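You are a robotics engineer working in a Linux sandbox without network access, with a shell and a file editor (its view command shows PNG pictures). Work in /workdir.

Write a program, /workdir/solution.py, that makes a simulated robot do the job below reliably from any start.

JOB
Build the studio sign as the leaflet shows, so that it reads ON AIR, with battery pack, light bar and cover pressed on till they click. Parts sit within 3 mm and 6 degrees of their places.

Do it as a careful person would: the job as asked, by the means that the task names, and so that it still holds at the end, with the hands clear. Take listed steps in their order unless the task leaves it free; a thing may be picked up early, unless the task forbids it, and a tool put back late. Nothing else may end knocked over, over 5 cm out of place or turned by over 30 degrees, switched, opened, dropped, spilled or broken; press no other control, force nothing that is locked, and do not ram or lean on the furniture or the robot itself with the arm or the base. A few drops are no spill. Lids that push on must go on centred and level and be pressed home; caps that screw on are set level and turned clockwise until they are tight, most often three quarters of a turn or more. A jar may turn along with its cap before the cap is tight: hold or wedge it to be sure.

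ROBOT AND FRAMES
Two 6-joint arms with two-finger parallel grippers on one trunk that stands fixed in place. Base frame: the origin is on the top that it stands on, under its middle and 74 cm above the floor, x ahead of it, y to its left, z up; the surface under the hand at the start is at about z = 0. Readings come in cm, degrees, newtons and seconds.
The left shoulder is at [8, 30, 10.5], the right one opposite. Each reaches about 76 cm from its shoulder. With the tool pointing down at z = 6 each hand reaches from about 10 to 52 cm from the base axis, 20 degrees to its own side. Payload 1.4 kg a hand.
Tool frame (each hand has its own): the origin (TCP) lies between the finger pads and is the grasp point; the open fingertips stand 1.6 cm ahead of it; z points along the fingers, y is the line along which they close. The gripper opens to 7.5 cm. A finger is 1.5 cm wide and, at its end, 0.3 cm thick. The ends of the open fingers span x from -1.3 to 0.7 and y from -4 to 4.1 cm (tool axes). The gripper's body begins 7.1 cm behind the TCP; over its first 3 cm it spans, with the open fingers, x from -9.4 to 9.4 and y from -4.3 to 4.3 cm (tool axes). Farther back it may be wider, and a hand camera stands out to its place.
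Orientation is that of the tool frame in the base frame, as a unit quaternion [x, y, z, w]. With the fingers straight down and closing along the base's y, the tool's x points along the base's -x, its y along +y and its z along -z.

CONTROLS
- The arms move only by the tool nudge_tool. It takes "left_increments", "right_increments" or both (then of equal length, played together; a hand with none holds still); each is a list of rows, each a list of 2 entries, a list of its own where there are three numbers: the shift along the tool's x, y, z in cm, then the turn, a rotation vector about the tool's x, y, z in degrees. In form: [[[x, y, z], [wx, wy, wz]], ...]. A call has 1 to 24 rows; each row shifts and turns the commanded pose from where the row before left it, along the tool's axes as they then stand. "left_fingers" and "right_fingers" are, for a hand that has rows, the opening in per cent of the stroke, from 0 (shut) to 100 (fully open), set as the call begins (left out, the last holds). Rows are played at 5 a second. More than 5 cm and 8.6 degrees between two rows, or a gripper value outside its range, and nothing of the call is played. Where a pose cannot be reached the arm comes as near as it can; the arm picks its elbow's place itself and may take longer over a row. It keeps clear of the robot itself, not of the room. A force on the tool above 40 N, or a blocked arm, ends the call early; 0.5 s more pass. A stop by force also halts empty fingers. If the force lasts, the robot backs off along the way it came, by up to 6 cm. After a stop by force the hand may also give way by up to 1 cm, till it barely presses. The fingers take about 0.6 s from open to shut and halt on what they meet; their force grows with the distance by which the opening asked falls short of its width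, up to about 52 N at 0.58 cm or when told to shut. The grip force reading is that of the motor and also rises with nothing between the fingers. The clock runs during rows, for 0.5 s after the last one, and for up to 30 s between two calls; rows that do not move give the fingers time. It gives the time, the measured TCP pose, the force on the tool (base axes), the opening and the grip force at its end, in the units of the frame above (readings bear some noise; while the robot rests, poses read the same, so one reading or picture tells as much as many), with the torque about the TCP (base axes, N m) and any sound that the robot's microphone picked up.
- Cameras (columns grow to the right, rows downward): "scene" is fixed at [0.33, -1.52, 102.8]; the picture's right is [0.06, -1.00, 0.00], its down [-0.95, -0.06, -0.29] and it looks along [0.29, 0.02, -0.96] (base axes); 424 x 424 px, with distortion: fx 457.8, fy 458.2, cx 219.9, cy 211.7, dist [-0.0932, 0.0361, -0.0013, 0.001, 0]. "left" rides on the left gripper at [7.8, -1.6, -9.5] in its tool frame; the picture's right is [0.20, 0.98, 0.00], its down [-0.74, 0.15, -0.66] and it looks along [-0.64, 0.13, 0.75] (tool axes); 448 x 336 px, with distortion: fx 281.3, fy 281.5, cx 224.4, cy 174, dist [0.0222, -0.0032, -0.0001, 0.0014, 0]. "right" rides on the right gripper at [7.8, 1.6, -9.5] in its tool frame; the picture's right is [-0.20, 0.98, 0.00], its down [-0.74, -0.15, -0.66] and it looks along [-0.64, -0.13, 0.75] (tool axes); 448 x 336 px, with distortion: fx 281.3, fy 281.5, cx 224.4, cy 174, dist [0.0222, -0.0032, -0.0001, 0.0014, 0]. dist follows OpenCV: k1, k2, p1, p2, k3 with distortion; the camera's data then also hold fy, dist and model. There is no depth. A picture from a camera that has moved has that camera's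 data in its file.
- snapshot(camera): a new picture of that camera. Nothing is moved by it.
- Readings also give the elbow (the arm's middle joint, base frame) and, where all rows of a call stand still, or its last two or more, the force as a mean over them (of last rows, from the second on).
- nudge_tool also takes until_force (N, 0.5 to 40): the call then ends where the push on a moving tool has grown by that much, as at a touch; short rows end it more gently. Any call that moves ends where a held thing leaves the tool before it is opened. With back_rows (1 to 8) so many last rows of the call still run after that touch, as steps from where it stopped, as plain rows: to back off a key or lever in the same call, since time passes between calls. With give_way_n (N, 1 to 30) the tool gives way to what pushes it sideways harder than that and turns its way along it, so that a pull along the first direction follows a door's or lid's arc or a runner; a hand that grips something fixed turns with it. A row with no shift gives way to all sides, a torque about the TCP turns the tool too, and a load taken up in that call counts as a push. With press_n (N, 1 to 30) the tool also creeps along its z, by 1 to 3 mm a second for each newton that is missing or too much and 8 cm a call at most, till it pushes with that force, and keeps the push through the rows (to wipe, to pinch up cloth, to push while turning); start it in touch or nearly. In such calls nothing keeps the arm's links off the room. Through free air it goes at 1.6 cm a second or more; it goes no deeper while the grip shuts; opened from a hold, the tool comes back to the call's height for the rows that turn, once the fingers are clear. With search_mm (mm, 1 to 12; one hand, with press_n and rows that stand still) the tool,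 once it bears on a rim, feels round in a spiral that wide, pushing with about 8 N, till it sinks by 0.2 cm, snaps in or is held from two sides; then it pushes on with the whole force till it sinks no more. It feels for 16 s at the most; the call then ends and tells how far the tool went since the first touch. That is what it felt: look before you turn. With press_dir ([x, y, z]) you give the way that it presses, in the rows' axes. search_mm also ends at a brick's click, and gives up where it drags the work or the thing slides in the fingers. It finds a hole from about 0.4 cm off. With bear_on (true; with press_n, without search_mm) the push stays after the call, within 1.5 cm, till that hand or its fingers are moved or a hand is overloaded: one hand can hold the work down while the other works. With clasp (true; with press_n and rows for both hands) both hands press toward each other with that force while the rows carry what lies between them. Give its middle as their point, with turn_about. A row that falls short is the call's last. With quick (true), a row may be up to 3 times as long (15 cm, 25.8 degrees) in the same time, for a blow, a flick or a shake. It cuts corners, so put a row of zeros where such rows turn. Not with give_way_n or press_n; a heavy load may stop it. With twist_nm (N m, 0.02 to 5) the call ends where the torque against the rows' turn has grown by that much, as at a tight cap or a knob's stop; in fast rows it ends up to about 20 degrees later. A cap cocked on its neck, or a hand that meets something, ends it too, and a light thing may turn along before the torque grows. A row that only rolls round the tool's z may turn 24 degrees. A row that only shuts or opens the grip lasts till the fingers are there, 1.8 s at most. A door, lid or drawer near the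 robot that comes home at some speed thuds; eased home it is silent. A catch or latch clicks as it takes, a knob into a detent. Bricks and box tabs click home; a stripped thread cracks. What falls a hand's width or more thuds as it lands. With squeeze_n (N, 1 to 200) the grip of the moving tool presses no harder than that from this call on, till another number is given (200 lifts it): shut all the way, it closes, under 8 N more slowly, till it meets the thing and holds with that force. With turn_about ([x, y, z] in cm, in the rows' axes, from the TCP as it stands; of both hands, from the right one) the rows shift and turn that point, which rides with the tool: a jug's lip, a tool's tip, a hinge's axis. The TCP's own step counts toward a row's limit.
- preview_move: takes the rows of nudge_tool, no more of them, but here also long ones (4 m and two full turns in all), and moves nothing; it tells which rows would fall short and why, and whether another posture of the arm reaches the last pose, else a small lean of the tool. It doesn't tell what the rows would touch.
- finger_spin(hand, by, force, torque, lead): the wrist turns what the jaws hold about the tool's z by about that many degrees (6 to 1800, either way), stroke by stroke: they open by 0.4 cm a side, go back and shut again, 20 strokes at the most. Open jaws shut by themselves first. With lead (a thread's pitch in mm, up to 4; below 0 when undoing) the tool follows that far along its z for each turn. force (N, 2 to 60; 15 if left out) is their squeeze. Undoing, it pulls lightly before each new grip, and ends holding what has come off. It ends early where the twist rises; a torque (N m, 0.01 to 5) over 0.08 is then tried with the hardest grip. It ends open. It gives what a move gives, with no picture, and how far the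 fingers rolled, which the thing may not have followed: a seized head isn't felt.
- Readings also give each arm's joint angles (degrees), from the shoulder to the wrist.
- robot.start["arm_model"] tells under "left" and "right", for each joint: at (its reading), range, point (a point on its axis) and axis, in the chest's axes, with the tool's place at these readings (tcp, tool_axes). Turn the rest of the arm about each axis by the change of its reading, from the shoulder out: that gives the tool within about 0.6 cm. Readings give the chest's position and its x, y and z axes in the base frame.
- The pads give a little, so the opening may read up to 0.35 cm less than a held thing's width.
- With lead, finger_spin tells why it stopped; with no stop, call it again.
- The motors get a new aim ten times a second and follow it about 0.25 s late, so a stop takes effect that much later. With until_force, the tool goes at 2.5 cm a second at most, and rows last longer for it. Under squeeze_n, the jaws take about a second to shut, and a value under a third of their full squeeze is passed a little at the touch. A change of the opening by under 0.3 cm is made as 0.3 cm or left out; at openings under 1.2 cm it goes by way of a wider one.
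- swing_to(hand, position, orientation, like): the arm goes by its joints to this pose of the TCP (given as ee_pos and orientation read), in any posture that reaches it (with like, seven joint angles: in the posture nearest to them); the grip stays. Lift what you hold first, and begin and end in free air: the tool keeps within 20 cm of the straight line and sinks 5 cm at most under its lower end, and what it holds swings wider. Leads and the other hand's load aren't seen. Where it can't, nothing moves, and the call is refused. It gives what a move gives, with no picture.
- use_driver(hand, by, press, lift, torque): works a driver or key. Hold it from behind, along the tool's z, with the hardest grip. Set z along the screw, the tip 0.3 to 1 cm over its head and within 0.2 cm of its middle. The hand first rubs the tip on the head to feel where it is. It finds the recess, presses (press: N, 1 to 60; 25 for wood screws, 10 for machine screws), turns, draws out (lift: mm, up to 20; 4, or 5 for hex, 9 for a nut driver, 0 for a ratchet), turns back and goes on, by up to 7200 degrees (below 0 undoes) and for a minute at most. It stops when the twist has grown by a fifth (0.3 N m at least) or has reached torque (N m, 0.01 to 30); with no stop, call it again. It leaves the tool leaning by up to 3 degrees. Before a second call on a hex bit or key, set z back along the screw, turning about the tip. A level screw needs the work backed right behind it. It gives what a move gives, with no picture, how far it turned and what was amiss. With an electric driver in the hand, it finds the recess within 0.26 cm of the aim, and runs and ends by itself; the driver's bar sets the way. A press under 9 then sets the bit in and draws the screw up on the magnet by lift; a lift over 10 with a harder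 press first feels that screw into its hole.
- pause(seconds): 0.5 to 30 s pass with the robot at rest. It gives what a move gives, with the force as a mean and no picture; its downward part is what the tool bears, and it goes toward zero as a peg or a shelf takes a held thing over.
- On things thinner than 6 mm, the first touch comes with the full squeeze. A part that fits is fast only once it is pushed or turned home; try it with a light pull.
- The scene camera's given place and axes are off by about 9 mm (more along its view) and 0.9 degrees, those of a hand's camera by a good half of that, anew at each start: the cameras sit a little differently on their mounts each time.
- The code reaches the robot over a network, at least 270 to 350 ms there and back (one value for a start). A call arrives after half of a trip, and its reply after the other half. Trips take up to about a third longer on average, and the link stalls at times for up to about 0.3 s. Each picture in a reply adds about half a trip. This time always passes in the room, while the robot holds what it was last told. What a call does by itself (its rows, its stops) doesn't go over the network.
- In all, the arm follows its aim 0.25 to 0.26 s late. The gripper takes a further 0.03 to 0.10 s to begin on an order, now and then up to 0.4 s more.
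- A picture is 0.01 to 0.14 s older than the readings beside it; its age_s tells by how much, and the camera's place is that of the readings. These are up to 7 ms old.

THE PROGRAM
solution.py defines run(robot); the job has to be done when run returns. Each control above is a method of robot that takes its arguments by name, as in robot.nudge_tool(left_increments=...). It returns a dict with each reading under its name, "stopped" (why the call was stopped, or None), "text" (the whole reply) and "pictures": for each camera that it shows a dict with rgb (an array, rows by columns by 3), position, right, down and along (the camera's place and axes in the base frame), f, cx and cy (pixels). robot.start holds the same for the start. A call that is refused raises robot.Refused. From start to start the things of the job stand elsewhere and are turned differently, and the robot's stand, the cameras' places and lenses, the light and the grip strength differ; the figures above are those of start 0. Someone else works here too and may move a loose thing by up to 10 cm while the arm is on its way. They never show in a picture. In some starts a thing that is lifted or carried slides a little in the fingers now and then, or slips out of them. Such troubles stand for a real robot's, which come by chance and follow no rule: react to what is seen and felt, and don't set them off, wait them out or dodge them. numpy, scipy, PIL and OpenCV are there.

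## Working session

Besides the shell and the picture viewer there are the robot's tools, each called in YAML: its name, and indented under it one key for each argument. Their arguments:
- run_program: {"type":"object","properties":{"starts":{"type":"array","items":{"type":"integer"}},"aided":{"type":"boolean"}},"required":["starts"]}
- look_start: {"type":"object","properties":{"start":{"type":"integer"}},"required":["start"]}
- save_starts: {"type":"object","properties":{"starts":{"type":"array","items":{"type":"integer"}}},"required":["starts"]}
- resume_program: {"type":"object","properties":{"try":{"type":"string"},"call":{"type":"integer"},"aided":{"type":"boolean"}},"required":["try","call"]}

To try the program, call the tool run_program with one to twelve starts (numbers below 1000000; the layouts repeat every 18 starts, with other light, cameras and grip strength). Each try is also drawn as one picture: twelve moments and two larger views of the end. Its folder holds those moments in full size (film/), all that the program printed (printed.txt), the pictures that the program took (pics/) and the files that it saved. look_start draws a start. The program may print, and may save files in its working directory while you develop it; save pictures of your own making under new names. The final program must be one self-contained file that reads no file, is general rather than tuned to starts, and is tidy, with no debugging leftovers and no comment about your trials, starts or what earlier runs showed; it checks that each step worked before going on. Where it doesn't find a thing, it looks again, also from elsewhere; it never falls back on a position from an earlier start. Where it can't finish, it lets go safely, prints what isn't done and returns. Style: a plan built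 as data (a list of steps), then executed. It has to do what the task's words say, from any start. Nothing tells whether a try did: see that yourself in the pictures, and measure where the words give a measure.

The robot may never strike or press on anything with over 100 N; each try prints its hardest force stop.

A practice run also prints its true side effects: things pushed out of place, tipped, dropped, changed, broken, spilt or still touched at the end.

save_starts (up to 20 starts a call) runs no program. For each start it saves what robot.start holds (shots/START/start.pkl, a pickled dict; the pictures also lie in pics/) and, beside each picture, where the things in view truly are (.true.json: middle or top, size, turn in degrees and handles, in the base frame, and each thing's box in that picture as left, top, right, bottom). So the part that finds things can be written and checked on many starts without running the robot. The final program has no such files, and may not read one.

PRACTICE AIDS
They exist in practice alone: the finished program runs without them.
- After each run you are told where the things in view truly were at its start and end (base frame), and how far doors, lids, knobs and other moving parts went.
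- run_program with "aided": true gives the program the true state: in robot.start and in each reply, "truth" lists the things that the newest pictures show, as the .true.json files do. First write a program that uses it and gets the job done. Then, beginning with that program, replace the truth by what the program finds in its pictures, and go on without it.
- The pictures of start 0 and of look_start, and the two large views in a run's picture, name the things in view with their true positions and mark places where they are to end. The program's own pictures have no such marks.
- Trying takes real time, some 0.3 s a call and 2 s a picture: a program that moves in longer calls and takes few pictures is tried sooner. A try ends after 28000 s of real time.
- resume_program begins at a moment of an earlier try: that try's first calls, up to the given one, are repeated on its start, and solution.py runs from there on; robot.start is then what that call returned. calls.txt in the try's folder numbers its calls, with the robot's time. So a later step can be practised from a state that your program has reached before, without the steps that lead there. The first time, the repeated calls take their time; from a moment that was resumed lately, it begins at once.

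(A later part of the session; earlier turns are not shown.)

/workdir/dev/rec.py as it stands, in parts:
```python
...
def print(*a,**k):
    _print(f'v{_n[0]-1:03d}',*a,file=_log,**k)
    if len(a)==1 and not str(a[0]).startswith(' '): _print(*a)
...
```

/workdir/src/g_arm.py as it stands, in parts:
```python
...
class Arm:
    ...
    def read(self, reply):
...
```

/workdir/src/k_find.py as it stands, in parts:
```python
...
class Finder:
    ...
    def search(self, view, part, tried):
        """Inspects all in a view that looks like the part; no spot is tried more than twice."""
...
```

```bash
cd /workdir; cat src/l_skills.py src/m_seat.py
```

```text
# ---------------------------------------------------------------- handling the parts

TIPS = np.array([(-0.15, -1, 1.6), (-0.15, 1, 1.6), (0, 0, -1.0)])
IN_OTHER_HAND = np.diag([0.5, 0.5, 0.5, 1.5, 1.5, 1.5]) ** 2
TRANSFERS = 6


def underside(part):
    return part.shape.corners[::2]


class Hands:
    """Picks parts up, passes them on and puts them down."""

    def __init__(self, world, eyes, finder, planner):
        self.world, self.eyes, self.finder, self.planner = world, eyes, finder, planner

    def held(self, arm):
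        """The present hold as an option for the planner."""
        grasp = copy.copy(arm.grasp)
        grasp.T = inv(arm.hold)
        return Option(0, arm, grasp)

    def watcher(self, arm, place):
        """Takes the other hand to where it sees the held part come down on a place; None if it cannot get there."""
        part = arm.part
        keep_clear = [b for h in (0, part.depth + 3) for b in arm.boxes(arm.joints(shift(0, 0, h) @ place @ inv(arm.hold)))]
        low = apply(shift(0, 0, part.depth + 0.5) @ place, underside(part))
        points = np.vstack([low, (low + low.mean(0)) / 2, low + (0, 0, part.shape.high[2] / 2)])
        return self.eyes.go_to_see([self.world.other(arm)], points, 26 if part.long else 20,
                                   lambda sight: 10 * (np.abs(sight @ place[:3, 1]) - 0.7) ** 2 + 10 * (sight[:, 2] + 0.55) ** 2,
                                   [part], keep_clear)

    def check_hold(self, arm, slack, watcher=None):
        """Looks how the part sits in the hand."""
        part, views = arm.part, [self.eyes.look(eye) for eye in (arm, watcher) if eye]
        if part.tall and not watcher:
            views.append(self.eyes.scene())
        h0 = arm.hold  #DBG
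        hold, fit = self.eyes.measure_held(arm, views, slack)
        if fit < 0.55:
            wider = self.eyes.measure_held(arm, views, 1.2)
            print('  narrow %.2f wide %.2f' % (fit, wider[1]))  #DBG
            if wider[1] > max(0.5, fit + 0.15):
                hold, fit = wider
        if fit > 0.38:
            arm.hold = hold
        print('  hold', ' '.join('%.2f' % v.fit for v in views), 'fit %.2f' % fit, untwist(arm.hold @ inv(h0), h0[:3, 3]), off_truth(part, arm.pose() @ arm.hold))  #DBG
        if part.lamps is not None and fit > 0.45:
            lit = glow(self.finder.study(views[0], [part]), part, arm.pose() @ arm.hold, self.eyes.occluders([part]))
            print('  glow', lit)  #DBG
            if lit < -0.8:
                arm.hold, arm.grasp = arm.hold @ part.upside_down, copy.copy(arm.grasp)
                arm.grasp.T = part.upside_down @ arm.grasp.T
                raise Trouble(f"the {part.name} is held the wrong way up")

    def grip(self, part, option, sight):
        """Lines the open hand up with the part as sight finds it in a view, closes in and shuts the fingers on it."""
        arm, grasp = option.arm, option.grasp
        for _ in range(3):
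            place = sight(self.eyes.look(arm))
            tools = self.planner.ways_in(part, grasp, place, option.lean)
            if np.linalg.norm((apply(inv(tools[-1]) @ arm.pose(), FINGERTIP) - FINGERTIP)[:2]) < 0.35:
                break
            arm.slide(tools[-1])
        for goal, step in ((tools[1], 0.7), (tools[0], 0.35)):
            arm.slide(goal, step=step)
            if (inv(goal) @ arm.pose())[2, 3] < -0.8:
                grasp.cost += 1.5
                arm.relax()
                arm.slide(tools[-1])
                raise Trouble(f"something is in the way of the {arm.side} hand")
        arm.settle(tools[0], TIPS, 0.15, 2)
        arm.fingers(0)
        print('  closed', grasp.width, arm.opening, untwist(inv(grasp.T) @ inv(place) @ arm.pose(), FINGERTIP))  #DBG
        if not max(-0.45, -0.6 * grasp.width) < arm.opening - grasp.width < 0.2:
            grasp.cost += 1.5
            arm.fingers(min(STROKE, max(arm.opening, grasp.width) + RELEASE_GAP))
            arm.slide(tools[-1])
            raise Trouble(f"the fingers missed the {part.name}")
        arm.part, arm.grasp, arm.hold = part, grasp, grasp.between_pads(inv(arm.pose()) @ place)

    def open_at(self, option, part, place, opening, make_way=2):
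        """Takes a hand to where its approach to a part begins."""
        arm = option.arm
        if opening < arm.opening:
            arm.fingers(opening)
        self.world.travel(arm, arm.joints(self.planner.ways_in(part, option.grasp, place, option.lean)[-1]), make_way)
        if opening > arm.opening + 0.2:
            arm.fingers(opening)

    def pick_up(self, part, option):
        self.open_at(option, part, part.pose, option.opening)
        try:
            self.grip(part, option, lambda view: self.finder.sight(part, view))
        finally:
            part.doubt = None
        option.arm.slide(shift(0, 0, LIFT) @ option.arm.pose(), step=0.5)

    def let_go(self, arm):
        part, grasp = arm.part, self.held(arm).grasp
        part.pose, part.doubt, arm.part = arm.pose() @ arm.hold, LEVEL + PROPPED / 4, None
        arm.fingers(min(STROKE, grasp.width + RELEASE_GAP))
        arm.slide(arm.pose() @ shift(0, 0, -stand_off(part, grasp)), step=0.5)

    def set_down(self, arm, place):
        part = arm.part
        self.world.travel(arm, arm.joints(shift(0, 0, LIFT) @ place @ inv(arm.hold)))
        self.check_hold(arm, 0.4)
        arm.slide(shift(0, 0, 0.8) @ place @ inv(arm.hold))
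        arm.slide(shift(0, 0, -0.2) @ place @ inv(arm.hold), step=0.2, touching=True)
        print('  down', untwist(arm.pose() @ arm.hold @ inv(place), place[:3, 3]))  #DBG
        self.let_go(arm)
        part.pose = place

    def put_aside(self, arm):
        """Sets the held part down wherever there is room for it."""
        part, grasp = arm.part, self.held(arm).grasp
        self.planner.survey()
        obstacles = self.world.obstacles([part])
        places = self.planner.spots(part, min(ATTITUDES, key=lambda R: R[2] @ grasp.T[:3, 2]))
        strains = self.planner.strain(arm, (places @ grasp.T)[:, None])
        for place in places[np.argsort(strains)[:60]]:
            if np.isfinite(self.planner.put(arm, part, grasp, place, LIFT, obstacles)):
                return self.set_down(arm, place)
        raise Trouble(f"there is no room to put the {part.name} down")

    def hand_over(self, giver, place, option):
        part, sightings = giver.part, []

        def sight(view):
            expected, doubt = (sightings[-1], IN_OTHER_HAND / 4) if sightings else (giver.pose() @ giver.hold, IN_OTHER_HAND)
            doubt = doubt + sum(self.world.calibration.uncertainty(arm.side, arm.q, apply(expected, part.middle))
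                                for arm in (giver, option.arm))
            seen, fit = self.eyes.fit_part(part, expected, [view], doubt)
            print('  hand-over %.2f fit %.2f' % (view.fit, fit), untwist(seen @ inv(expected), apply(seen, part.middle)), off_truth(part, seen))  #DBG
            if fit > 0.45:
                sightings.append(seen)
            if not sightings:
                raise Trouble(f"the {part.name} is not clearly seen in the {giver.side} hand")
            return sightings[-1]

        self.world.travel(giver, giver.joints(place @ inv(giver.hold)))
        self.check_hold(giver, 0.4)
        self.open_at(option, part, giver.pose() @ giver.hold, min(STROKE, option.grasp.width + APPROACH_GAP), 0)
        self.grip(part, option, sight)
        self.let_go(giver)

    def bring(self, part):
        """Takes the part, by as many transfers as it needs, into a hand that can seat it; gives that hand and the seat."""
        for _ in range(TRANSFERS):
            if not self.world.holder(part):
                picks = self.planner.picks(part, part.pose, part.grasps)
                move = self.planner.next_move(part, picks)
                print(' pick', move.arm.side, move.move, round(move.cost, 1), move.grasp.width, move.grasp.T[:3, 2], move.arm.reply['t'])  #DBG
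                self.pick_up(part, next(pick for pick in picks if (pick.arm, pick.grasp) == (move.arm, move.grasp)))
            arm = self.world.holder(part)
            move = self.planner.next_move(part, [self.held(arm)])
            print(' move', arm.side, move.move, round(move.cost, 1), arm.grasp.T[:3, 2], arm.reply['t'])  #DBG
            if move.move == "seat":
                return arm, move.seat
            if move.move == "set down":
                self.set_down(arm, move.place)
            else:
                self.hand_over(arm, move.place, move.taker)
        raise Trouble(f"the {part.name} could not be brought to its place")


# ---------------------------------------------------------------- fitting the parts into the sign

HOVER, ENTERED, CAPTURE, FLEX = 0.5, 0.6, 0.12, 0.017
DIPS, ENTRIES = 8, 3
PRESSES, POKES = (15, 21, 26), (20, 27, 33)
REACHES = (0.25, 0.3, 0.35, 0.4, 0.45, 0.5, 0.55, 0.6)
ZIGZAG = [reach * (-1) ** k * Y for k, reach in enumerate(REACHES)]
STAR = [reach * rot(Z, 153 * k) @ Y for k, reach in enumerate(np.repeat(REACHES[:5], 2))]


def wiggle(force):
    """A push straight down that sways round a little, to help a part down its lead-in."""
    return [-Z * force * 0.6] + [force * (0.3 * rot(Z, turn) @ X - Z) for turn in range(0, 576, 72)] + [-Z * force]


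def captured(landings, holes, blur):
    return 1 / (1 + np.exp(np.minimum(30, (cdist(landings, holes, "chebyshev") - CAPTURE) / blur)))


class Opening:
    """The opening for a held part. Both ends of the part's underside are given as offsets from its rim, the first end first."""

    def __init__(self, arm, seat, end):
        self.arm, half = arm, arm.part.shape.high[0]
        self.turn = np.eye(4) if end > 0 else HALF_TURN
        self.rim = shift(0, 0, arm.part.depth) @ seat @ self.turn
        self.marks = np.array([(half, 0, 0), (-half, 0, 0)])

    def point(self, end):
        return apply(self.arm.hold @ self.turn, self.marks[end])

    def ends(self):
        return apply(inv(self.rim) @ self.arm.pose() @ self.arm.hold @ self.turn, self.marks) - self.marks

    def tool(self, ends):
        first, second = self.marks + ends
        along = unit(first - second)
        across = unit(np.cross(Z, along))
        place = pose(np.column_stack([along, across, np.cross(along, across)]), (first + second) / 2)
        return self.rim @ place @ self.turn @ inv(self.arm.hold)

    def sinks(self):
        """Tells whether a short part has gone in; one that stands in the lead-in is helped by a push."""
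        depth = -self.ends()[:, 2].mean()
        for force, least in ((5, -1), (10, -0.08)):
            if least < depth < 0.45:
                self.arm.push(self.arm.hold[:3, 3], wiggle(force))
                depth = -self.ends()[:, 2].mean() - FLEX * force
                print('       push', force, '%.2f' % depth)  #DBG
        return depth > 0.35

    def dip(self):
        """Dips a short part onto the rim, each time where the opening is now most likely to be, until it goes in."""
        holes = lattice(*[np.arange(-0.6, 0.61, 0.06)] * 2, [0])
        chances, correction = np.exp(-0.5 * (holes ** 2).sum(1) / 0.16 ** 2), np.zeros(3)
        for _ in range(DIPS):
            aim = holes[(captured(holes, holes, 0.05) @ chances).argmax()]
            self.arm.slide(*[self.tool(aim + correction + h * Z) for h in (1.0, 0.7, -0.65)], step=0.3, touching=True)
            landing = self.ends().mean(0) * (1, 1, 0)
            print('     dip', aim[:2], self.ends().ravel())  #DBG
            if self.sinks():
                return np.abs(self.ends().mean(0)[:2]).max() < 0.7
            chances *= 1 - 0.7 * captured([landing], holes, 0.03)[0]
            correction = np.clip(correction - 0.6 * (landing - aim), -0.5, 0.5)
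            self.arm.relax()
        return False

    def rub(self, hover, end, strokes, holding=(0, 0, 0)):
        """Bears on the rim with one end of a long part and rubs about until it sinks in; gives how deep it is then.

        Meanwhile the first end can be kept where it is by a holding force.
        """
        arm, point = self.arm, self.point(end)
        give = arm.give(point)
        against_drift = np.clip(np.linalg.solve(give[:2, :2], give[:2, 2]), -0.25, 0.25) * (not end)
        weight, steady = arm.bias_for(point, [*against_drift, -1]), arm.bias_for(self.point(0), self.rim[:3, :3] @ holding)
        most = min(5, 2 / give[2, 2], (40 if arm.part.tall else 28) / np.linalg.norm(arm.pose()[:2, :3] @ point))
        force, windup, trim, searched = min(3, most, 0.75 / give[2, 2]), 0.4, np.zeros((2, 3)), (strokes is STAR, 1, 0)
        aim = hover - np.outer((not end, 1), Z) * (hover[end, 2] + 0.1)
        arm.slide(self.tool(hover), step=0.25, touching=True)
        print('     hover', self.ends().ravel())  #DBG
        arm.slide(self.tool(hover), start=self.tool(hover), bias=steady)
        arm.slide(self.tool(aim), start=self.tool(hover), step=0.2, bias=steady)
        print('     touch', self.ends().ravel())  #DBG
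        arm.slide(self.tool(aim), start=self.tool(aim), bias=steady + weight * force)
        for stroke in [*strokes, None]:
            depth, miss = -self.ends()[end, 2], self.ends() - aim
            print('     rub', end, self.ends().ravel(), 'w %.2f F %.1f' % (windup, force), trim.ravel())  #DBG
            if abs(miss[end, 1]) > 0.95 or end and miss[0, 0] > 0.55:
                return -math.inf
            if depth > min(ENTERED, 0.55 * arm.part.depth) or stroke is None:
                return depth if abs(miss[end, 1]) < 0.6 else -math.inf
            if end:
                trim[:, 2] = np.maximum(-1, trim[:, 2] - 0.7 * np.maximum(0, miss[:, 2] - 0.3))
            elif strokes is ZIGZAG:
                trim[:, 0] = np.clip(trim[0, 0] - 0.5 * miss[0, 0], -0.5, 0.3)
            way = unit((stroke - miss[end]) * searched + 0.01 * stroke)
            goal, force = aim + trim, min(most, 1.2 * force)
            goal[end] += stroke + windup * way - max(0, depth) * Z
            arm.slide(self.tool(goal), step=0.22, bias=steady + weight * force)
            short = (stroke - (self.ends() - aim)[end]) * searched
            windup = np.clip(windup + 0.5 * short @ way, 0, 1.3)
            trim[end] += 0.5 * short


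class Fitter:
    """Brings a held part into its opening and presses it home."""

    def __init__(self, world, hands):
        self.world, self.hands = world, hands

    def height(self, arm, seat):
        """How far the highest corner of the held part's underside is above its seat."""
        return apply(arm.pose() @ arm.hold, underside(arm.part))[:, 2].max() - seat[2, 3]

    def enter(self, arm, seat, watcher):
        """Brings the part a little way into its opening: a short part at once, a long one end by end."""
        part = arm.part
        in_slot = part.long and not part.on_pins
        first = np.outer((HOVER, HOVER + 1.5 * part.long + 0.9 * part.tall), Z) - in_slot * (0.35 - 0.2 * part.tall) * X
        opening = max((Opening(arm, seat, end) for end in (1, -1)),
                      key=lambda o: min(4, leeway(arm.joints(o.tool(first)))) - np.linalg.norm(o.point(0)) / 10
                      - 10 * part.tall * arm.give(o.point(0))[2, 2])
        arm.slide(opening.tool(first + 0.5 * Z), step=0.5)
        self.hands.check_hold(arm, 0.15, watcher)
        if not part.long:
            return opening.dip()
        if opening.rub(first, 0, ZIGZAG if in_slot else STAR) < 0.4:
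            return False
        found = opening.ends()[0] * (part.on_pins, 1, 0) + 0.1 * in_slot * X
        second = found + np.outer((-min(1.2, 0.8 * part.depth), HOVER + 0.2), Z)
        if part.tall:
            return opening.rub(second, 1, ZIGZAG, 2 * X) > 0.4
        return opening.rub(second, 1, ZIGZAG, in_slot * X - 1.3 * Z) > 0.1

    def lower(self, arm, seat):
        """Runs a tall part down between its rails; tells whether it got to the bottom."""
        for level in (5.5, 3, 1.5, -0.3):
            arm.slide(shift(0, 0, level) @ seat @ inv(arm.hold), step=0.45, touching=True)
            print('   lower', level, '%.2f' % self.height(arm, seat))  #DBG
            if self.height(arm, seat) > max(level, 0) + 1.2:
                return False
        return True

    def press(self, arm, point, forces):
        """Presses down with a point (tool frame), harder each time, until there is a click."""
        for force in forces:
            if not arm.clicked:
                arm.push(point, [-Z * force * share for share in (0.7, 0.9, 1, 1)])
                print('   press', force, arm.clicked, apply(arm.pose(), point), arm.reply[arm.side + '_force'])  #DBG
                if arm.hitch:
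                    break
        arm.relax()

    def press_home(self, arm, seat, watcher):
        """Presses the held part down; tells whether it clicked or is seen to stand at the bottom of its opening."""
        part = arm.part
        if part.clicks:
            self.press(arm, arm.hold[:3, 3], PRESSES)
        else:
            for force in (5, 9):
                arm.push(arm.hold[:3, 3], wiggle(force))
                print('   seat push', force, '%.2f' % self.height(arm, seat))  #DBG
                if arm.hitch or self.height(arm, seat) < 0.2:
                    break
            arm.relax()
        if not (arm.clicked or part.tall):
            self.hands.check_hold(arm, 0.25, watcher)
            print('   height %.2f' % self.height(arm, seat), 'apart %.2f' % part.apart(arm.pose() @ arm.hold, seat), off_truth(part, seat))  #DBG
        return arm.clicked or self.height(arm, seat) < 0.55 + 0.2 * part.tall

    def insert(self, arm, seat, watcher):
        """One go at putting the held part in; tells whether it may be let go."""
        try:
            entered = self.enter(arm, seat, watcher) or arm.clicked
            print('  entered', entered, arm.reply['t'], off_truth(arm.part, seat))  #DBG
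            return entered and (not arm.part.tall or self.lower(arm, seat)) and self.press_home(arm, seat, watcher)
        except Trouble as trouble:
            print('  in insert:', trouble)  #DBG
            if arm.part is None:
                raise trouble
            return arm.clicked

    def seat(self, arm, seat):
        """Seats the held part and lets go of it. One that will not go in is lifted clear, and its grasp falls from favour."""
        part, watcher = arm.part, None
        self.world.travel(arm, arm.joints(shift(0, 0, part.depth + 2.5) @ seat @ inv(arm.hold)))
        arm.clicked = False
        for attempt in range(ENTRIES):
            if watcher is None and (attempt or part.needs_watching):
                watcher = self.hands.watcher(arm, seat)
            self.hands.check_hold(arm, 0.5, watcher)
            nearly_home = arm.joints(shift(0, 0, 0.3) @ seat @ inv(arm.hold))
            if self.world.room(arm, nearly_home[None], arm.opening, [PLINTH] + HOLDERS)[0] < 0:
                raise Trouble(f"the {part.name} sits too deep in the {arm.side} hand")
            if self.insert(arm, seat, watcher):
                part.seated = part.clicks and arm.clicked
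                self.hands.let_go(arm)
                part.pose = seat
                return
            arm.slide(shift(0, 0, part.depth + 1.8 - self.height(arm, seat)) @ arm.pose(), step=0.4)
        arm.grasp.cost += 7 * (not part.tall)
        raise Trouble(f"the {part.name} did not go into its place")

    def poke(self, part):
        """Presses a part that stands on its catch with the shut fingertips until it clicks."""
        planner, seat = self.hands.planner, part.seats[0]
        option = cheapest(planner.picks(part, seat, part.pokes, [(0, 0, 0)]))
        if option is None:
            raise Trouble(f"no hand can press on the {part.name}")
        arm, tools = option.arm, planner.ways_in(part, option.grasp, shift(0, 0, 0.2) @ seat)
        option.grasp.cost += 2
        self.hands.open_at(option, part, seat, 0)
        arm.slide(tools[2])
        self.hands.eyes.look(arm)
        arm.slide(tools[1], step=0.35)
        arm.settle(tools[1], FINGERTIP[None], 0.15, 2)
        arm.clicked = False
        arm.slide(shift(0, 0, -0.2) @ tools[0], step=0.25, touching=True)
        print('  poke', arm.side, option.grasp.T[:3, 2], off_truth(part, seat))  #DBG
        self.press(arm, apply(inv(option.grasp.T), part.shape.high[2] * Z), POKES)
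        part.seated, part.doubt = arm.clicked, None
        arm.slide(tools[-1])
        if not part.seated:
            raise Trouble(f"the {part.name} did not click")
```

```bash
cd /workdir; cat src/n_job.py dev/mk.py dev/rec.py dev/ed.py dev/cp.py dev/st.py
```

```text
# ---------------------------------------------------------------- the job

LETTERS = ["letter " + name for name in "ONRIA"]
LEAFLET_ORDER = ["battery pack", "light bar", *LETTERS, "red panel", "cover"]
PLAN = ([("wake", side + " arm") for side in SIDE] + [("survey", "work board")]
        + [("calibrate", side + " arm") for side in SIDE]
        + [("find", name) for name in LEAFLET_ORDER] + [("fit", name) for name in LEAFLET_ORDER]
        + [("park", side + " arm") for side in SIDE])
TRIES = {"wake": 5, "survey": 5, "calibrate": 4, "find": 2, "fit": 12, "park": 4}
RAISED = [np.array([0.0, 12, 70, 84, 90, 0]), np.array([0.0, -20, 96, 80, 90, 0])]
BEARINGS = ((-60, 34, 0), (10, 28, 8), (-25, 30, -4), (40, 30, 4), (-90, 28, 8))


class Job:
    """The steps of the plan. Each raises Trouble unless it has seen to it that it is done, and may be run again."""

    def __init__(self, robot):
        self.world = World(robot, [battery_pack(), light_bar(), *map(letter, LETTER_Y), red_panel(), sign_cover()])
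        self.eyes, self.planner = Eyes(robot, self.world), Planner(self.world)
        self.finder = Finder(self.world, self.eyes)
        self.hands = Hands(self.world, self.eyes, self.finder, self.planner)
        self.fitter = Fitter(self.world, self.hands)
        self.things = {**self.world.parts, **{side + " arm": arm for side, arm in self.world.arms.items()}}

    def wake(self, arm):
        """Raises the arm out of the picture and finds how its camera sits."""
        if np.abs(arm.q - FOLDED).max() > 20:
            self.world.go_along(arm, [arm.q, *RAISED, FOLDED])
        if self.eyes.calibrate_mount(arm) < 0.55:
            self.world.go_along(arm, [arm.q, arm.q + (3, 0, 0, -4, 0, 0)])
            raise Trouble(f"the {arm.side} camera does not show the fingers clearly")

    def survey(self, _):
        """Finds the board and the leaflet. The panel and the cover will first be looked for in their holders."""
        for arm in self.world.arms.values():
            if self.world.failures or self.eyes.hidden_by(arm, FOLDED) > self.eyes.hidden_by(arm, STRETCHED) + 0.15:
                arm.rest = STRETCHED
            if not arm.is_parked():
                self.world.go_along(arm, [arm.q, arm.rest])
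        self.finder.find_leaflet(self.eyes.find_site())
        self.world.parts["red panel"].pose = PANEL_CLIPS @ pose(rot(X, -3), (0, -0.22, 0))
        self.world.parts["cover"].pose = COVER_RESTS

    def calibrate(self, arm):
        """Looks at the plinth from several sides until the arm's true place is known."""
        side, good = SIDE[arm.side], 0
        for bearing, distance, aside in BEARINGS:
            along = rot(Z, bearing * side) @ rot(Y, 55) @ X
            points = lattice((-11, -2), (-10, 10), [PLINTH_TOP]) + side * aside * Y
            if self.eyes.go_to_see([arm], points, distance, lambda sight: 8 * (1 - sight @ along)):
                good += self.eyes.look(arm).fit > 0.55
            if good == 2:
                return
        raise Trouble(f"the {arm.side} camera does not show the board clearly")

    def find(self, part):
        self.finder.locate(part)

    def fit(self, part):
        """Brings the part to its place. A click shows that it is home; parts without a catch are looked at."""
        if part.seated:
            return
        if not self.world.holder(part):
            if self.world.failures:
                part.doubt = None
            self.finder.review()
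            self.finder.locate(part)
        if not part.is_home():
            self.fitter.seat(*self.hands.bring(part))
            if part.seated:
                return
            self.finder.confirm(part)
            if not part.is_home():
                raise Trouble(f"the {part.name} is not in its place")
        if part.clicks:
            self.fitter.poke(part)
        part.pose, part.seated = part.seats[0], True

    def park(self, arm):
        self.world.travel(arm, arm.rest)

    def give_up(self):
        """Puts down what a hand still holds and takes the hands clear."""
        for arm in self.world.arms.values():
                if arm.part is not None:
                    self.hands.put_aside(arm)
                self.park(arm)


def run(robot):
    job = Job(robot)
    for number, (action, name) in enumerate(PLAN):
        for failures in range(TRIES[action]):
            job.world.think_again(failures)
            try:
                print('==', action, name, clock(job))  #DBG
                getattr(job, action)(job.things.get(name))
                break
            except Exception as trouble:
                print(f"{action} {name}: {trouble}")
                if not isinstance(trouble, Trouble): print(traceback.format_exc())  #DBG
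        else:
            if action != "find":
                job.give_up()
                print("Not done: " + ", ".join(" ".join(step) for step in PLAN[number:]))
                return
    print("The sign is built.")
"""python3 dev/mk.py [final | experiment,... [checkpoint.pkl ...]]"""
import sys,glob,base64,zlib,pickle
s=''.join(open(f).read() for f in sorted(glob.glob('/workdir/src/*.py')))
if sys.argv[1:]==['final']:
    s=''.join(l for l in s.splitlines(True) if not l.rstrip().endswith('#DBG'))
else:
    s+=open('/workdir/dev/rec.py').read()
    for f in ''.join(sys.argv[1:2]).split(','):
        if f: s+=open(f'/workdir/dev/{f}.py').read()
    cps=[pickle.load(open(f,'rb')) for f in sys.argv[2:]]
    s+=f"\nimport base64,zlib\nCPS=pickle.loads(zlib.decompress(base64.b64decode({base64.b64encode(zlib.compress(pickle.dumps(cps)))!r})))\n"
    print('calls',[(f,d['n']) for f,d in zip(sys.argv[2:],cps)])
open('/workdir/solution.py','w').write(s)

# ---- development only
import pickle,time,sys,traceback
np.set_printoptions(precision=2,suppress=True,linewidth=200)
_n=[0];TRUTH={};ROBOT=[None]
NAMES={'battery pack':'battery pack','light bar':'light bar',**{'letter '+c:c.lower()+'-shaped letter' for c in 'ONRIA'},'red panel':'red panel','cover':'sign cover'}
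_View_init=View.__init__
def _init(self,picture,camera):
    _View_init(self,picture,camera);self.picture=picture
View.__init__=_init
def keep(view,tag,**more):
    p=dict(view.picture);d=dict(picture=p,T=view.T,free=np.packbits(view.free),tag=tag,fit=getattr(view,'fit',0),**more)
    pickle.dump(d,open(f'v{_n[0]:03d}.pkl','wb'));_n[0]+=1
_log=open('log.txt','w',buffering=1);_print=print
def print(*a,**k):
    _print(f'v{_n[0]-1:03d}',*a,file=_log,**k)
    if len(a)==1 and not str(a[0]).startswith(' '): _print(*a)
class Counted:
    def __init__(s,robot,n=0):
        s.robot=robot;s.n=n;s.start=robot.start;s.Refused=robot.Refused;s.last=robot.start;s.note(robot.start)
    def note(s,r):
        for t in r.get('truth',[]): TRUTH[t['name']]=dict(t,n=s.n)
    def __getattr__(s,k):
        f=getattr(s.robot,k)
        def g(**a):
            r=f(**a);s.n+=1;s.last=r;s.note(r)
            odd=[l for l in r.get('text','').split('\n') if l.strip() and not l.startswith(('t:','left_','right_','chest ','left joints allow','right joints allow','truth','stops so far','stopped in'))]
            if (odd or r.get('stopped')) and k!='snapshot': print('    !',s.n,(r.get('stopped') or '')[:110],[o[:150] for o in odd])
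            return r
        return g
def off_truth(part,T):
    t=TRUTH.get(NAMES[part.name])
    if not t or 'blue work board' not in TRUTH: return ''
    b=np.array(TRUTH['blue work board']['centre'])*(1,1,0)
    return 'truth'+'?'*(t['n']<ROBOT[0].n)+str(np.array(t['centre'])-b-apply(T,part.middle))+f" y{t['yaw']:.0f} t{t['tilt']}"
def clock(job): return f"call {ROBOT[0].n} t {ROBOT[0].last.get('t')} cpu {time.process_time():.0f}"
def _state(w): return dict(call=ROBOT[0].n,parts={p.name:p.pose for p in w.standing()},held={a.part.name:a.pose()@a.hold for a in w.arms.values() if a.part},base=w.calibration.base(),truth=dict(TRUTH),sur=w.surroundings)
_look=Eyes.look;_scene=Eyes.scene
def _rec_look(self,arm):
    v=_look(self,arm);keep(v,'look',side=arm.side,**_state(self.world));return v
def _rec_scene(self):
    v=_scene(self);keep(v,'scene',**_state(self.world));return v
Eyes.look=_rec_look;Eyes.scene=_rec_scene
def checkpoint(job,tag):
    w=job.world
    d=dict(n=ROBOT[0].n,tag=tag,cal=w.calibration.__dict__,scene=job.eyes.scene_pose,sur=w.surroundings,blues=job.finder.blues,truth=TRUTH,parts={p.name:(p.pose,p.last_pose,p.doubt,p.seated,p.credit) for p in w.parts.values()},
      arms={s:dict(mount=a.mount,rest=a.rest,q=a.q,lead=a.lead,heading=a.heading,hold=a.hold,opening=a.opening,part=a.part and a.part.name,grasp=a.grasp and a.grasp.__dict__) for s,a in w.arms.items()})
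    pickle.dump(d,open(f'cp_{ROBOT[0].n:04d}.pkl','wb'))
def restore(job,d):
    w=job.world;w.calibration.__dict__.update(d['cal']);job.eyes.scene_pose=d['scene'];w.surroundings=d['sur'];job.finder.blues=d['blues'];TRUTH.update(d['truth'])
    for n,x in d['parts'].items(): p=w.parts[n];p.pose,p.last_pose,p.doubt,p.seated,p.credit=(*x,1)[:5]
    for s,x in d['arms'].items():
        a=w.arms[s];a.__dict__.update(x);a.part=w.parts.get(x['part'])
        if x['grasp']: a.grasp=Grasp.__new__(Grasp);a.grasp.__dict__.update(x['grasp'])
_fit=Job.fit;_job_init=Job.__init__;_run=run;_seat=Fitter.seat;JOB=[None];RESUME=[None]
def _rec_fit(self,part): checkpoint(self,part.name);return _fit(self,part)
def _rec_seat(self,arm,seat): print('  seat at call',ROBOT[0].n);checkpoint(JOB[0],arm.part.name);return _seat(self,arm,seat)
def _rec_init(self,robot):
    _job_init(self,robot);JOB[0]=self
    if RESUME[0]: restore(self,RESUME[0])
Job.fit=_rec_fit;Job.__init__=_rec_init;Fitter.seat=_rec_seat
def run(robot):
    ROBOT[0]=robot=Counted(robot)
    if CPS and robot.start.get('t',0)>5:
        d=RESUME[0]=min(CPS,key=lambda d:sum(np.abs(np.delete(robot.start[s+'_joint angles'],2)-d['arms'][s]['q']).sum() for s in SIDE));robot.n=d['n']
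        del PLAN[:PLAN.index(('fit',d['tag']))]
    try: _run(robot)
    except Exception: print(traceback.format_exc())
    print('end',clock(None))
_follow=Arm.follow;_moves=open('moves.txt','w',buffering=1)
def _rec_follow(self,postures,*a,**k):
    q0,h0,l0=self.q,self.heading,self.lead;r=_follow(self,postures,*a,**k);R=self.reply;s=self.side
    _moves.write(repr([self.robot.n if hasattr(self.robot,'n') else 0,s,len(postures),int(k.get('touching',0))]+[np.round(x,3).tolist() for x in (q0,postures[-1],self.q,h0,self.heading,l0,self.lead,R[s+'_force'],R[s+'_wrist_torque'])])+'\n');return r
Arm.follow=_rec_follow
def describe(g): return f"| {g.part.name.split()[-1]} up{g.T[2,:3].round(2)} m{g.merit:.1f} e{g.edges:.2f} c{g.colour:.2f} s{g.shown:.2f}"
def sub(f,a,b):
    s=open('/workdir/src/'+f).read(); assert s.count(a)==1,(f,a,s.count(a)); open('/workdir/src/'+f,'w').write(s.replace(a,b))
"""load a checkpoint: job=load_cp(path)"""
exec(open('/workdir/dev/common.py').read())
class R0:
    start=pickle.load(open('/workdir/shots/0/start.pkl','rb'))
def load_cp(path):
    d=pickle.load(open(path,'rb'));job=Job(R0());w=job.world
    w.calibration.__dict__.update(d['cal']);job.eyes.scene_pose=d['scene'];w.surroundings=list(NEIGHBOURS)+d['sur'][-1:];job.finder.blues=d['blues']
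    for n,x in d['parts'].items(): p=w.parts[n];p.pose,p.last_pose,p.doubt,p.seated=x[:4]
    for s,x in d['arms'].items():
        a=w.arms[s];a.__dict__.update(x);a.part=w.parts.get(x['part'])
        if x['grasp']: a.grasp=Grasp.__new__(Grasp);a.grasp.__dict__.update(x['grasp'])
    return job,d
import glob,re,sys
for f in sorted(glob.glob('/workdir/runs/*/log.txt')):
    if f.split('/')[3]<sys.argv[1]: continue
    cur=None;out=[];last=None
    for l in open(f):
        m=re.search(r'== fit (.*) call',l)
        if m and m.group(1)!=cur: cur=m.group(1);out.append(' '+cur.split()[-1][:3]+':')
        if ' entered ' in l: out.append('+' if 'True' in l else '-')
        if 'in insert' in l: out.append('x')
        if re.search(r'\bdip ',l): out.append('.')
        if ' move ' in l and 'hand over' in l: out.append('H')
        if ' move ' in l and 'set down' in l: out.append('D')
        if 'slipped' in l and 'in insert' not in l: out.append('S')
        if ' poke ' in l: out.append('P')
        if re.search(r'v\d+ fit .*: ',l): out.append('!')
        if 'The sign is built' in l: out.append(' BUILT')
        if ' end call' in l: out.append(' t'+l.split(' t ')[1].split()[0])
    print(f.split('/')[3],''.join(out))
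```

```bash
cd /workdir; cat > /tmp/hs.py <<'E'
import glob,re,collections
rows=[]
for f in sorted(glob.glob('/workdir/runs/*/log.txt')):
    if f.split('/')[3]<'031': continue
    L=open(f).read().split('\n');cur=None;inseat=False;k=0
    for i,l in enumerate(L):
        m=re.search(r'== fit (.*) call',l)
        if m: cur=m.group(1);inseat=False
        if 'seat at call' in l: inseat=True;k=0
        m=re.search(r' hold (.*) fit ([\d.]+) ',l)
        if m and inseat:
            nxt=next((x for x in L[i:] if ' entered ' in x or ' height ' in x or '== ' in x),'')
            rows.append((f.split('/')[3],l.split()[0],cur,len(m.group(1).split()),float(m.group(2)),nxt.strip()[:40],k));k+=1
by=collections.defaultdict(list)
for r in rows: by[r[2]].append(r[4])
import numpy as np
for k,v in by.items(): print(k,len(v),np.percentile(v,[0,2,5,10,50]).round(2))
for r in rows:
    if r[4]<0.5: print(r)
E
python3 /tmp/hs.py; grep -n "narrow" runs/0[34]*/log.txt | wc -l
```

```text
battery pack 71 [0.65 0.68 0.71 0.74 0.83]
light bar 127 [0.   0.58 0.62 0.64 0.81]
letter O 96 [0.56 0.62 0.63 0.65 0.74]
letter N 96 [0.51 0.54 0.58 0.61 0.72]
letter R 93 [0.52 0.56 0.56 0.59 0.68]
letter I 105 [0.25 0.26 0.35 0.51 0.6 ]
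letter A 89 [0.5  0.5  0.54 0.56 0.7 ]
red panel 130 [0.62 0.64 0.67 0.69 0.75]
cover 67 [0.68 0.69 0.7  0.73 0.81]
('031_start122', 'v073', 'letter I', 2, 0.48, 'v073   entered True 708.0 truth[0.02 0.1', 1)
('041_start302', 'v258', 'letter I', 1, 0.25, 'v259   entered True 1895.3 truth[ 0.12 -', 0)
('041_start302', 'v259', 'letter I', 1, 0.34, 'v259   entered True 1895.3 truth[ 0.12 -', 1)
('041_start302', 'v260', 'letter I', 1, 0.29, 'v260    height 0.66 apart 0.72 truth[ 0.', 2)
('041_start302', 'v261', 'letter I', 1, 0.26, 'v262   entered False 1974.8 truth[ 0.32 ', 3)
('041_start302', 'v262', 'letter I', 1, 0.37, 'v262   entered False 1974.8 truth[ 0.32 ', 4)
('041_start302', 'v263', 'letter I', 1, 0.26, 'v264   entered True 1996.3 truth[ 0.02 -', 5)
('041_start302', 'v264', 'letter I', 1, 0.36, 'v264   entered True 1996.3 truth[ 0.02 -', 6)
('041_start302', 'v265', 'letter I', 1, 0.35, 'v265    height 0.80 apart 0.83 truth[ 0.', 7)
('041_start303', 'v029', 'light bar', 1, 0.0, 'v029   entered True 315.2 truth[0.02 0.1', 1)
('041_start303', 'v030', 'light bar', 1, 0.0, 'v030    height 0.36 apart 0.46 truth[0.0', 2)
59
```

```bash
cd /workdir; grep -n -A60 "== fit letter I" runs/041_start302/log.txt | cut -c1-220 | head -90
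```

```text
175:v062 == fit letter I call 300 t None cpu 78
176-v063  pick left hand over 10.6 3.3 [ 0.   -0.97 -0.26] 632.6
177-v064    sight 0.51 | I up[-0.    1.   -0.01] m15.9 e0.73 c0.90 s0.94 [-0.48  0.09  0.03  0.11  0.02 -0.44] truth[ 0.52 -0.22 -0.08] y23 t91
178-v064   closed 3.3 3.21 [-0.12  0.04 -0.01  0.14 -0.29 -0.08]
179-v064  move left hand over 6.9 [ 0.   -0.97 -0.26] 710.8
180-v065   hold 0.83 fit 0.76 [ 0.01  0.01  0.   -0.15  0.88 -0.33] truth[ 0.2   0.05 -0.02] y119 t53
181-v066   hand-over 0.78 fit 0.68 [ 0.15  0.04 -0.12  0.88  0.61  0.08] truth[-0.05 -0.09  0.  ] y119 t53
182-v067   hand-over 0.77 fit 0.73 [-0.04 -0.06  0.04  0.22 -0.04 -0.25] truth[-0.01 -0.03 -0.04] y119 t53
183-v067   closed 1.15 1.0 [-0.03 -0.07 -0.04  0.23  0.08  0.26]
184-v067  move right seat 1.4 [-0.26  0.   -0.97] 736.5
185-v067   seat at call 323
186-v069   narrow 0.54 wide 0.58
187-v069   hold 0.79 0.73 fit 0.54 [-0.14  0.01 -0.05 -0.23 -2.53 -0.22] truth[0.02 0.   0.03] y90 t0
188-v071   narrow 0.54 wide 0.69
189-v071   hold 0.77 0.75 fit 0.69 [ 2.03  0.04  2.44 -0.09 -6.48  0.45] truth[0.11 1.79 2.84] y90 t3
190-v071      dip [-0. -0.] [-0.08 -0.17 -0.72 -0.08 -0.17 -0.73]
191-v071   entered True 763.5 truth[-0.27  2.1   2.82] y90 t10
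192-v071     ! 334  ['right hand out of reach, approached as far as the arm can: row 1 (row 1: the arm would meet the other arm; short by 0.3 cm and 1.0 degrees)']
193-v071    seat push 5 0.23
194-v073   narrow 0.41 wide 0.57
195-v073   hold 0.79 0.72 fit 0.57 [ -2.02  -0.08   1.44   0.5  -17.22  -0.18] truth[-0.03  0.86  3.92] y90 t9
196-v073    height -0.68 apart 2.81 truth[-0.27  2.2   2.62] y90 t9
197-v074   confirm right 0.79 | I up[ 0.01 -0.02  1.  ] m-3.3 e0.32 c-0.63 s0.82 [-0.07 -0.02 -0.23 -0.78  1.13  0.08] apart 0.28 truth[ 0.02 -0.1   0.42] y90 t28
198-v075    inspect right 0.79 [-10.12  -4.9    5.08] | I up[ 0.    1.   -0.01] m0.9 e0.30 c0.65 s0.84 | I up[ 0.    1.   -0.01] m0.0 e0.28 c0.67 s0.71 f0.75
199-v076    inspect right 0.77 [-8.01 -4.82  3.79] | I up[ 0.99  0.   -0.13] m2.3 e0.24 c0.47 s0.97 | A up[ 0.96  0.   -0.26] m2.0 e0.34 c0.30 s0.92 f0.42
200-v077    inspect left 0.78 [-10.88  -5.03   4.6 ] | A up[ 0.97  0.   -0.26] m1.1 e0.41 c0.80 s0.85 | A up[ 0.96 -0.   -0.26] m0.6 e0.34 c0.67 s0.98 f0.12
201-v078    inspect left 0.62 [-9.39 -6.76  4.36] | A up[ 0.96  0.   -0.26] m1.8 e0.36 c0.76 s0.19 | A up[ 0.96  0.   -0.26] m1.7 e0.33 c0.68 s0.16 f0.61
202-v081    inspect left 0.71 [-10.12  -4.9    5.08] | I up[-0.03  1.   -0.  ] m0.3 e0.41 c0.49 s0.75 | I up[ 0.02  1.   -0.03] m-0.4 e0.44 c0.30 s0.71 f0.76
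203-v082    inspect left 0.76 [-8.28 -5.07  3.38] | A up[0.01 0.01 1.  ] m2.7 e0.83 c-0.01 s1.00 | I up[ 0.99 -0.02 -0.12] m2.6 e0.72 c0.33 s0.98 f0.02
204-v084    inspect left 0.65 [-11.7   -4.37   2.01] | A up[ 0.96  0.   -0.26] m-1.3 e0.24 c-0.52 s1.00 | I up[ 0.    1.   -0.01] m-1.8 e0.33 c-0.39 s0.89 f0.03
205-v091    inspect left 0.66 [-9.81 -5.32  4.61] | I up[ 0.99 -0.   -0.13] m0.9 e0.22 c0.74 s0.44 | I up[ 0.99 -0.   -0.13] m0.6 e0.25 c0.65 s0.48 f0.71
206-v092    inspect left 0.80 [-7.77 -7.69  4.61] | A up[ 0. -0.  1.] m2.7 e0.79 c0.60 s0.70 | I up[ 0.   -0.01  1.  ] m2.2 e0.64 c0.33 s0.66 f0.02
207-v093    inspect left 0.64 [-10.17  -5.74   6.08] | A up[ 0.96 -0.   -0.26] m3.8 e0.25 c0.55 s0.77 | I up[-0.  0.  1.] m2.2 e0.24 c0.60 s0.73 f0.53
208-v094    inspect left 0.66 [-11.28  -5.8    4.33] | I up[-0.    1.   -0.01] m-0.1 e0.06 c0.00 s0.00 | A up[-0.    1.   -0.01] m-0.2 e0.14 c-0.07 s0.00 f0.68
209-v097    inspect left 0.66 [-14.54  -2.29   0.58] | A up[ 0.97 -0.   -0.26] m0.1 e0.40 c0.02 s0.51 | A up[ 0.96 -0.   -0.26] m-0.0 e0.13 c0.29 s0.46 f0.60
210-v098    inspect left 0.68 [-14.54  -2.29   0.58] | I up[-0.02 -0.03 -1.  ] m-5.7 e0.34 c-0.60 s1.00 | I up[-0.05 -0.02 -1.  ] m-7.3 e0.27 c-0.61 s0.85 f0.04
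211-v099    inspect left 0.73 [-14.51  -3.08   1.18] | I up[ 0.  0. -1.] m-5.6 e0.19 c-0.62 s1.00 | I up[-0. -0. -1.] m-5.9 e0.19 c-0.70 s1.00 f0.01
212-v120    inspect left 0.00 [17.34 38.03  2.88] | I up[ 0.99  0.   -0.13] m-1.3 e0.26 c0.49 s1.00 | A up[-0.   -0.01  1.  ] m-1.8 e0.28 c0.03 s0.90 f0.25
213-v121    inspect right 0.00 [18.88 37.26  1.43] | A up[ 0.96  0.   -0.26] m-3.5 e0.16 c-0.31 s1.00 | I up[ 0. -0. -1.] m-3.8 e0.17 c-0.21 s1.00 f0.19
214-v122 fit letter I: the letter I is nowhere to be seen
215:v122 == fit letter I call 434 t None cpu 131
216-v126    inspect left 0.74 [-10.12  -4.9    5.08] | I up[ 0.03  1.   -0.02] m-0.2 e0.48 c0.04 s0.59 | I up[ 0.    1.   -0.01] m-1.3 e0.27 c0.10 s0.82 f0.76
217-v127    inspect left 0.76 [-10.12  -4.9    5.08] | I up[ 0.    1.   -0.09] m5.0 e0.40 c0.60 s1.00 | I up[ 0.99 -0.   -0.14] m4.3 e0.25 c0.90 s0.81 f0.76
218-v128    inspect left 0.77 [-11.69  -4.99   3.87] | A up[0. 0. 1.] m2.3 e0.65 c0.15 s1.00 | A up[ 0.96 -0.   -0.27] m1.8 e0.67 c0.53 s1.00 f0.01
219-v129    inspect left 0.74 [-11.69  -4.99   3.87] | I up[ 0.99 -0.   -0.13] m1.8 e0.43 c1.00 s0.38 | I up[ 0.99  0.   -0.13] m1.4 e0.35 c0.77 s0.95 f0.18
220-v133    inspect left 0.62 [-9.52 -5.4   4.61] | I up[ 0.99 -0.07 -0.13] m3.8 e0.41 c0.70 s0.68 | A up[ 0.96 -0.   -0.26] m3.3 e0.33 c0.56 s0.63 f0.26
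221-v134    inspect left 0.66 [-10.76  -5.29   4.4 ] | A up[ 0.96  0.   -0.26] m0.8 e0.33 c0.66 s0.98 | A up[ 0.95 -0.12 -0.27] m0.8 e0.43 c0.48 s0.85 f0.25
222-v135    inspect right 0.70 [-8.55 -6.74  4.32] | A up[ 0.    1.   -0.01] m-0.1 e0.20 c-0.07 s0.01 | I up[ 0.99 -0.   -0.13] m-0.2 e0.32 c0.00 s0.18 f0.65
223-v142    inspect right 0.72 [-14.93  -2.31   0.58] | A up[0. 0. 1.] m-3.9 e0.03 c-1.00 s0.38 | I up[ 0. -0.  1.] m-4.4 e0.03 c-1.00 s0.41 f0.01
224-v143    inspect right 0.73 [-14.29  -2.91   1.18] | I up[-0. -0. -1.] m-6.5 e0.23 c-0.64 s0.99 | I up[-0.03 -0.07 -1.  ] m-6.6 e0.32 c-0.56 s0.93 f0.05
225-v164    inspect right 0.00 [17.51 38.23  1.41] | I up[ 0. -0. -1.] m-3.9 e0.17 c0.00 s1.00 | I up[ 0. -0.  1.] m-4.0 e0.18 c-0.03 s1.00 f0.93
226-v165    inspect left 0.83 [17.51 38.23  1.41] | I up[ 0.99  0.   -0.13] m-1.5 e0.25 c0.47 s1.00 | A up[ 0.97  0.04 -0.25] m-1.8 e0.64 c-0.47 s1.00 f0.29
227-v166    inspect left 0.00 [20.69 37.63  1.41] | I up[-0.  0. -1.] m1.3 e0.56 c-0.19 s1.00 | I up[-0.   -0.01  1.  ] m0.4 e0.49 c-0.68 s1.00 f0.04
228-v167 fit letter I: the letter I is nowhere to be seen
229:v167 == fit letter I call 520 t None cpu 168
230-v171    inspect left 0.70 [-10.12  -4.9    5.08] | I up[-0.03  1.   -0.01] m-0.3 e0.37 c0.41 s0.81 | I up[ 0.99  0.   -0.13] m-0.9 e0.27 c0.35 s0.97 f0.73
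231-v172    inspect right 0.77 [-8.43 -5.15  3.76] | A up[ 0.96  0.01 -0.27] m4.1 e0.43 c0.67 s0.53 | A up[ 0.96  0.   -0.26] m2.5 e0.30 c0.40 s0.81 f0.50
232-v173    inspect left 0.68 [-11.03  -7.33   4.77] | I up[-0.    1.   -0.01] m-0.0 e0.13 c0.00 s0.00 | A up[-0.    1.   -0.01] m-0.1 e0.00 c0.00 s0.00 f0.68
233-v174    inspect left 0.57 [-11.03  -7.33   4.77] | A up[ 0.    1.   -0.01] m2.0 e0.21 c0.77 s0.25 | A up[ 0.96 -0.   -0.26] m2.0 e0.12 c0.52 s0.37 f0.54
234-v176    inspect left 0.71 [-12.02  -4.49   2.01] | A up[ 0.96  0.   -0.26] m1.8 e0.19 c0.45 s0.60 | A up[ 0.    1.   -0.01] m1.6 e0.33 c0.40 s0.40 f0.59
235-v177    inspect right 0.80 [-14.01  -4.88   1.72] | A up[ 0.97 -0.02 -0.26] m-0.7 e0.34 c0.00 s0.00 | A up[ 0.96  0.   -0.26] m-2.5 e0.22 c-0.94 s0.26 f0.02
236-v178    inspect right 0.73 [-14.01  -4.88   1.72] | I up[-0. -0. -1.] m-4.7 e0.28 c-0.58 s0.97 | I up[-0. -0. -1.] m-6.2 e0.26 c-0.70 s0.97 f0.26
237-v185    inspect left 0.66 [-9.64 -5.3   4.61] | I up[ 0.99  0.   -0.13] m2.5 e0.37 c0.68 s0.46 | I up[0. 0. 1.] m2.3 e0.37 c0.63 s0.40 f0.33
238-v186    inspect left 0.65 [-10.88  -5.64   4.59] | A up[ 0.96  0.   -0.26] m-0.4 e0.23 c0.31 s1.00 | I up[ 0.    1.   -0.01] m-0.6 e0.21 c-0.27 s0.02 f0.04
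239-v187    inspect right 0.69 [-8.09 -6.57  4.32] | A up[ 0.    1.   -0.01] m0.4 e0.39 c0.38 s0.13 | I up[-0.    1.   -0.01] m-0.1 e0.19 c0.62 s0.56 f0.57
240-v188    inspect right 0.72 [-5.5  -4.78  3.78] | A up[ 0.97 -0.   -0.26] m2.5 e0.46 c0.30 s0.99 | I up[ 0.99  0.   -0.13] m2.0 e0.33 c0.35 s1.00 f0.02
241-v191    inspect right 0.71 [-14.64  -2.66   0.58] | A up[ 0.97  0.06 -0.25] m0.0 e0.67 c0.41 s0.41 | I up[ 0.01  1.   -0.01] m-1.2 e0.32 c0.07 s0.30 f0.17
242-v192    inspect left 0.76 [-10.82  -4.83   1.32] | I up[ 0.  0. -1.] m2.3 e0.25 c0.72 s0.40 | I up[-0.  0. -1.] m1.6 e0.19 c0.64 s0.50 f0.95
243-v193    inspect right 0.75 [-11.35  -4.09   6.05] | A up[ 0.96 -0.   -0.26] m0.3 e0.29 c0.43 s0.57 | A up[ 0.    1.   -0.01] m0.2 e0.30 c0.26 s0.61 f0.61
244-v194    inspect left 0.71 [-9.08 -5.62  4.33] | A up[ 0.96 -0.03 -0.29] m1.6 e0.90 c0.00 s0.79 | A up[ 0.96  0.   -0.26] m0.6 e0.42 c0.36 s0.85 f0.17
245-v195    inspect left 0.69 [-14.62  -2.63   1.18] | A up[-0.   -0.04  1.  ] m-4.0 e0.27 c-0.31 s0.90 | I up[0.01 0.01 1.  ] m-4.4 e0.35 c-0.44 s0.94 f0.08
246-v216 fit letter I: the letter I is nowhere to be seen
247:v216 == fit letter I call 628 t None cpu 213
248-v220    inspect right 0.75 [-10.12  -4.9    5.08] | I up[ 0.03  1.   -0.03] m0.5 e0.41 c0.63 s0.76 | I up[ 0.    1.   -0.01] m-0.1 e0.29 c0.61 s0.67 f0.73
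249-v221    inspect right 0.81 [-8.14 -4.81  3.62] | A up[-0.01  0.01  1.  ] m1.5 e0.48 c1.00 s0.36 | I up[0. 0. 1.] m1.2 e0.46 c0.28 s0.54 f0.07
250-v222    inspect right 0.69 [-10.09  -6.3    5.89] | I up[ 0.99 -0.   -0.13] m1.7 e0.24 c0.65 s0.72 | A up[ 0. -0.  1.] m1.3 e0.23 c0.43 s0.64 f0.37
251-v223    inspect left 0.66 [-13.25  -3.9    2.  ] | I up[ 0.  0. -1.] m-1.3 e0.32 c-0.25 s0.72 | A up[ 0.96 -0.   -0.26] m-1.4 e0.41 c-0.90 s0.95 f0.12
252-v225    inspect left 0.67 [-11.63  -4.72   2.01] | I up[ 0.    1.   -0.01] m-1.3 e0.36 c-0.26 s0.87 | A up[ 0.96  0.   -0.26] m-1.5 e0.28 c-0.27 s0.97 f0.55
253-v228    inspect left 0.72 [-9.53 -5.49  4.61] | A up[ 0.    1.   -0.01] m0.0 e0.00 c0.00 s0.00 | I up[ 0.    1.   -0.01] m0.0 e0.00 c0.00 s0.00 f0.69
254-v229    inspect right 0.75 [-9.53 -5.49  4.61] | I up[-0.    1.   -0.01] m0.1 e0.30 c0.37 s0.14 | A up[-0.    1.   -0.01] m-0.1 e0.29 c0.30 s0.20 f0.60
255-v230    inspect right 0.74 [-8.58 -4.48  3.78] | A up[ 0.96 -0.01 -0.28] m2.3 e0.74 c0.30 s0.96 | I up[ 0.99  0.   -0.13] m1.5 e0.59 c0.27 s0.57 f0.04
256-v231    inspect right 0.70 [-10.15  -4.9    4.99] | A up[ 0.    1.   -0.01] m0.0 e0.00 c0.00 s0.00 | A up[ 0.    1.   -0.01] m0.0 e0.00 c0.00 s0.00 f0.64
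257-v236    inspect right 0.73 [-9.52 -5.19  4.61] | A up[-0.    1.   -0.01] m0.8 e0.53 c0.01 s0.27 | A up[-0. -0.  1.] m0.8 e0.48 c-0.11 s0.37 f0.50
258-v237    inspect left 0.67 [-9.52 -5.19  4.61] | A up[ 0.    1.   -0.01] m0.0 e0.00 c0.00 s0.00 | A up[ 0.    1.   -0.01] m0.0 e0.00 c0.00 s0.00 f0.71
259-v238    inspect left 0.61 [-9.52 -5.19  4.61] | I up[ 0.98 -0.11 -0.17] m3.6 e0.43 c0.73 s0.68 | I up[ 0.    1.   -0.01] m3.0 e0.30 c0.64 s0.63 f0.25
260-v239    inspect right 0.71 [-10.69  -5.34   4.5 ] | I up[ 0.    1.   -0.01] m-0.2 e0.30 c0.31 s0.84 | I up[ 0.99 -0.   -0.13] m-0.4 e0.29 c0.31 s0.96 f0.57
261-v239   found letter I credit 0.06 truth[0.59 0.34 1.  ] y89 t30
262-v242    inspect right 0.74 [-14.48  -3.31   3.48] | I up[ 0.    1.   -0.01] m-3.0 e0.28 c-1.00 s0.13 | A up[ 0.96 -0.   -0.26] m-4.0 e0.29 c-0.68 s0.35 f0.76
263-v243    inspect right 0.77 [-14.54  -2.71   1.18] | I up[ 0.99 -0.   -0.13] m-5.5 e0.23 c-0.91 s0.68 | I up[-0.01  0.03 -1.  ] m-6.1 e0.35 c-0.66 s0.99 f0.04
264-v252  pick right hand over 21.1 1.15 [-1.  0.  0.] 1762.5
```

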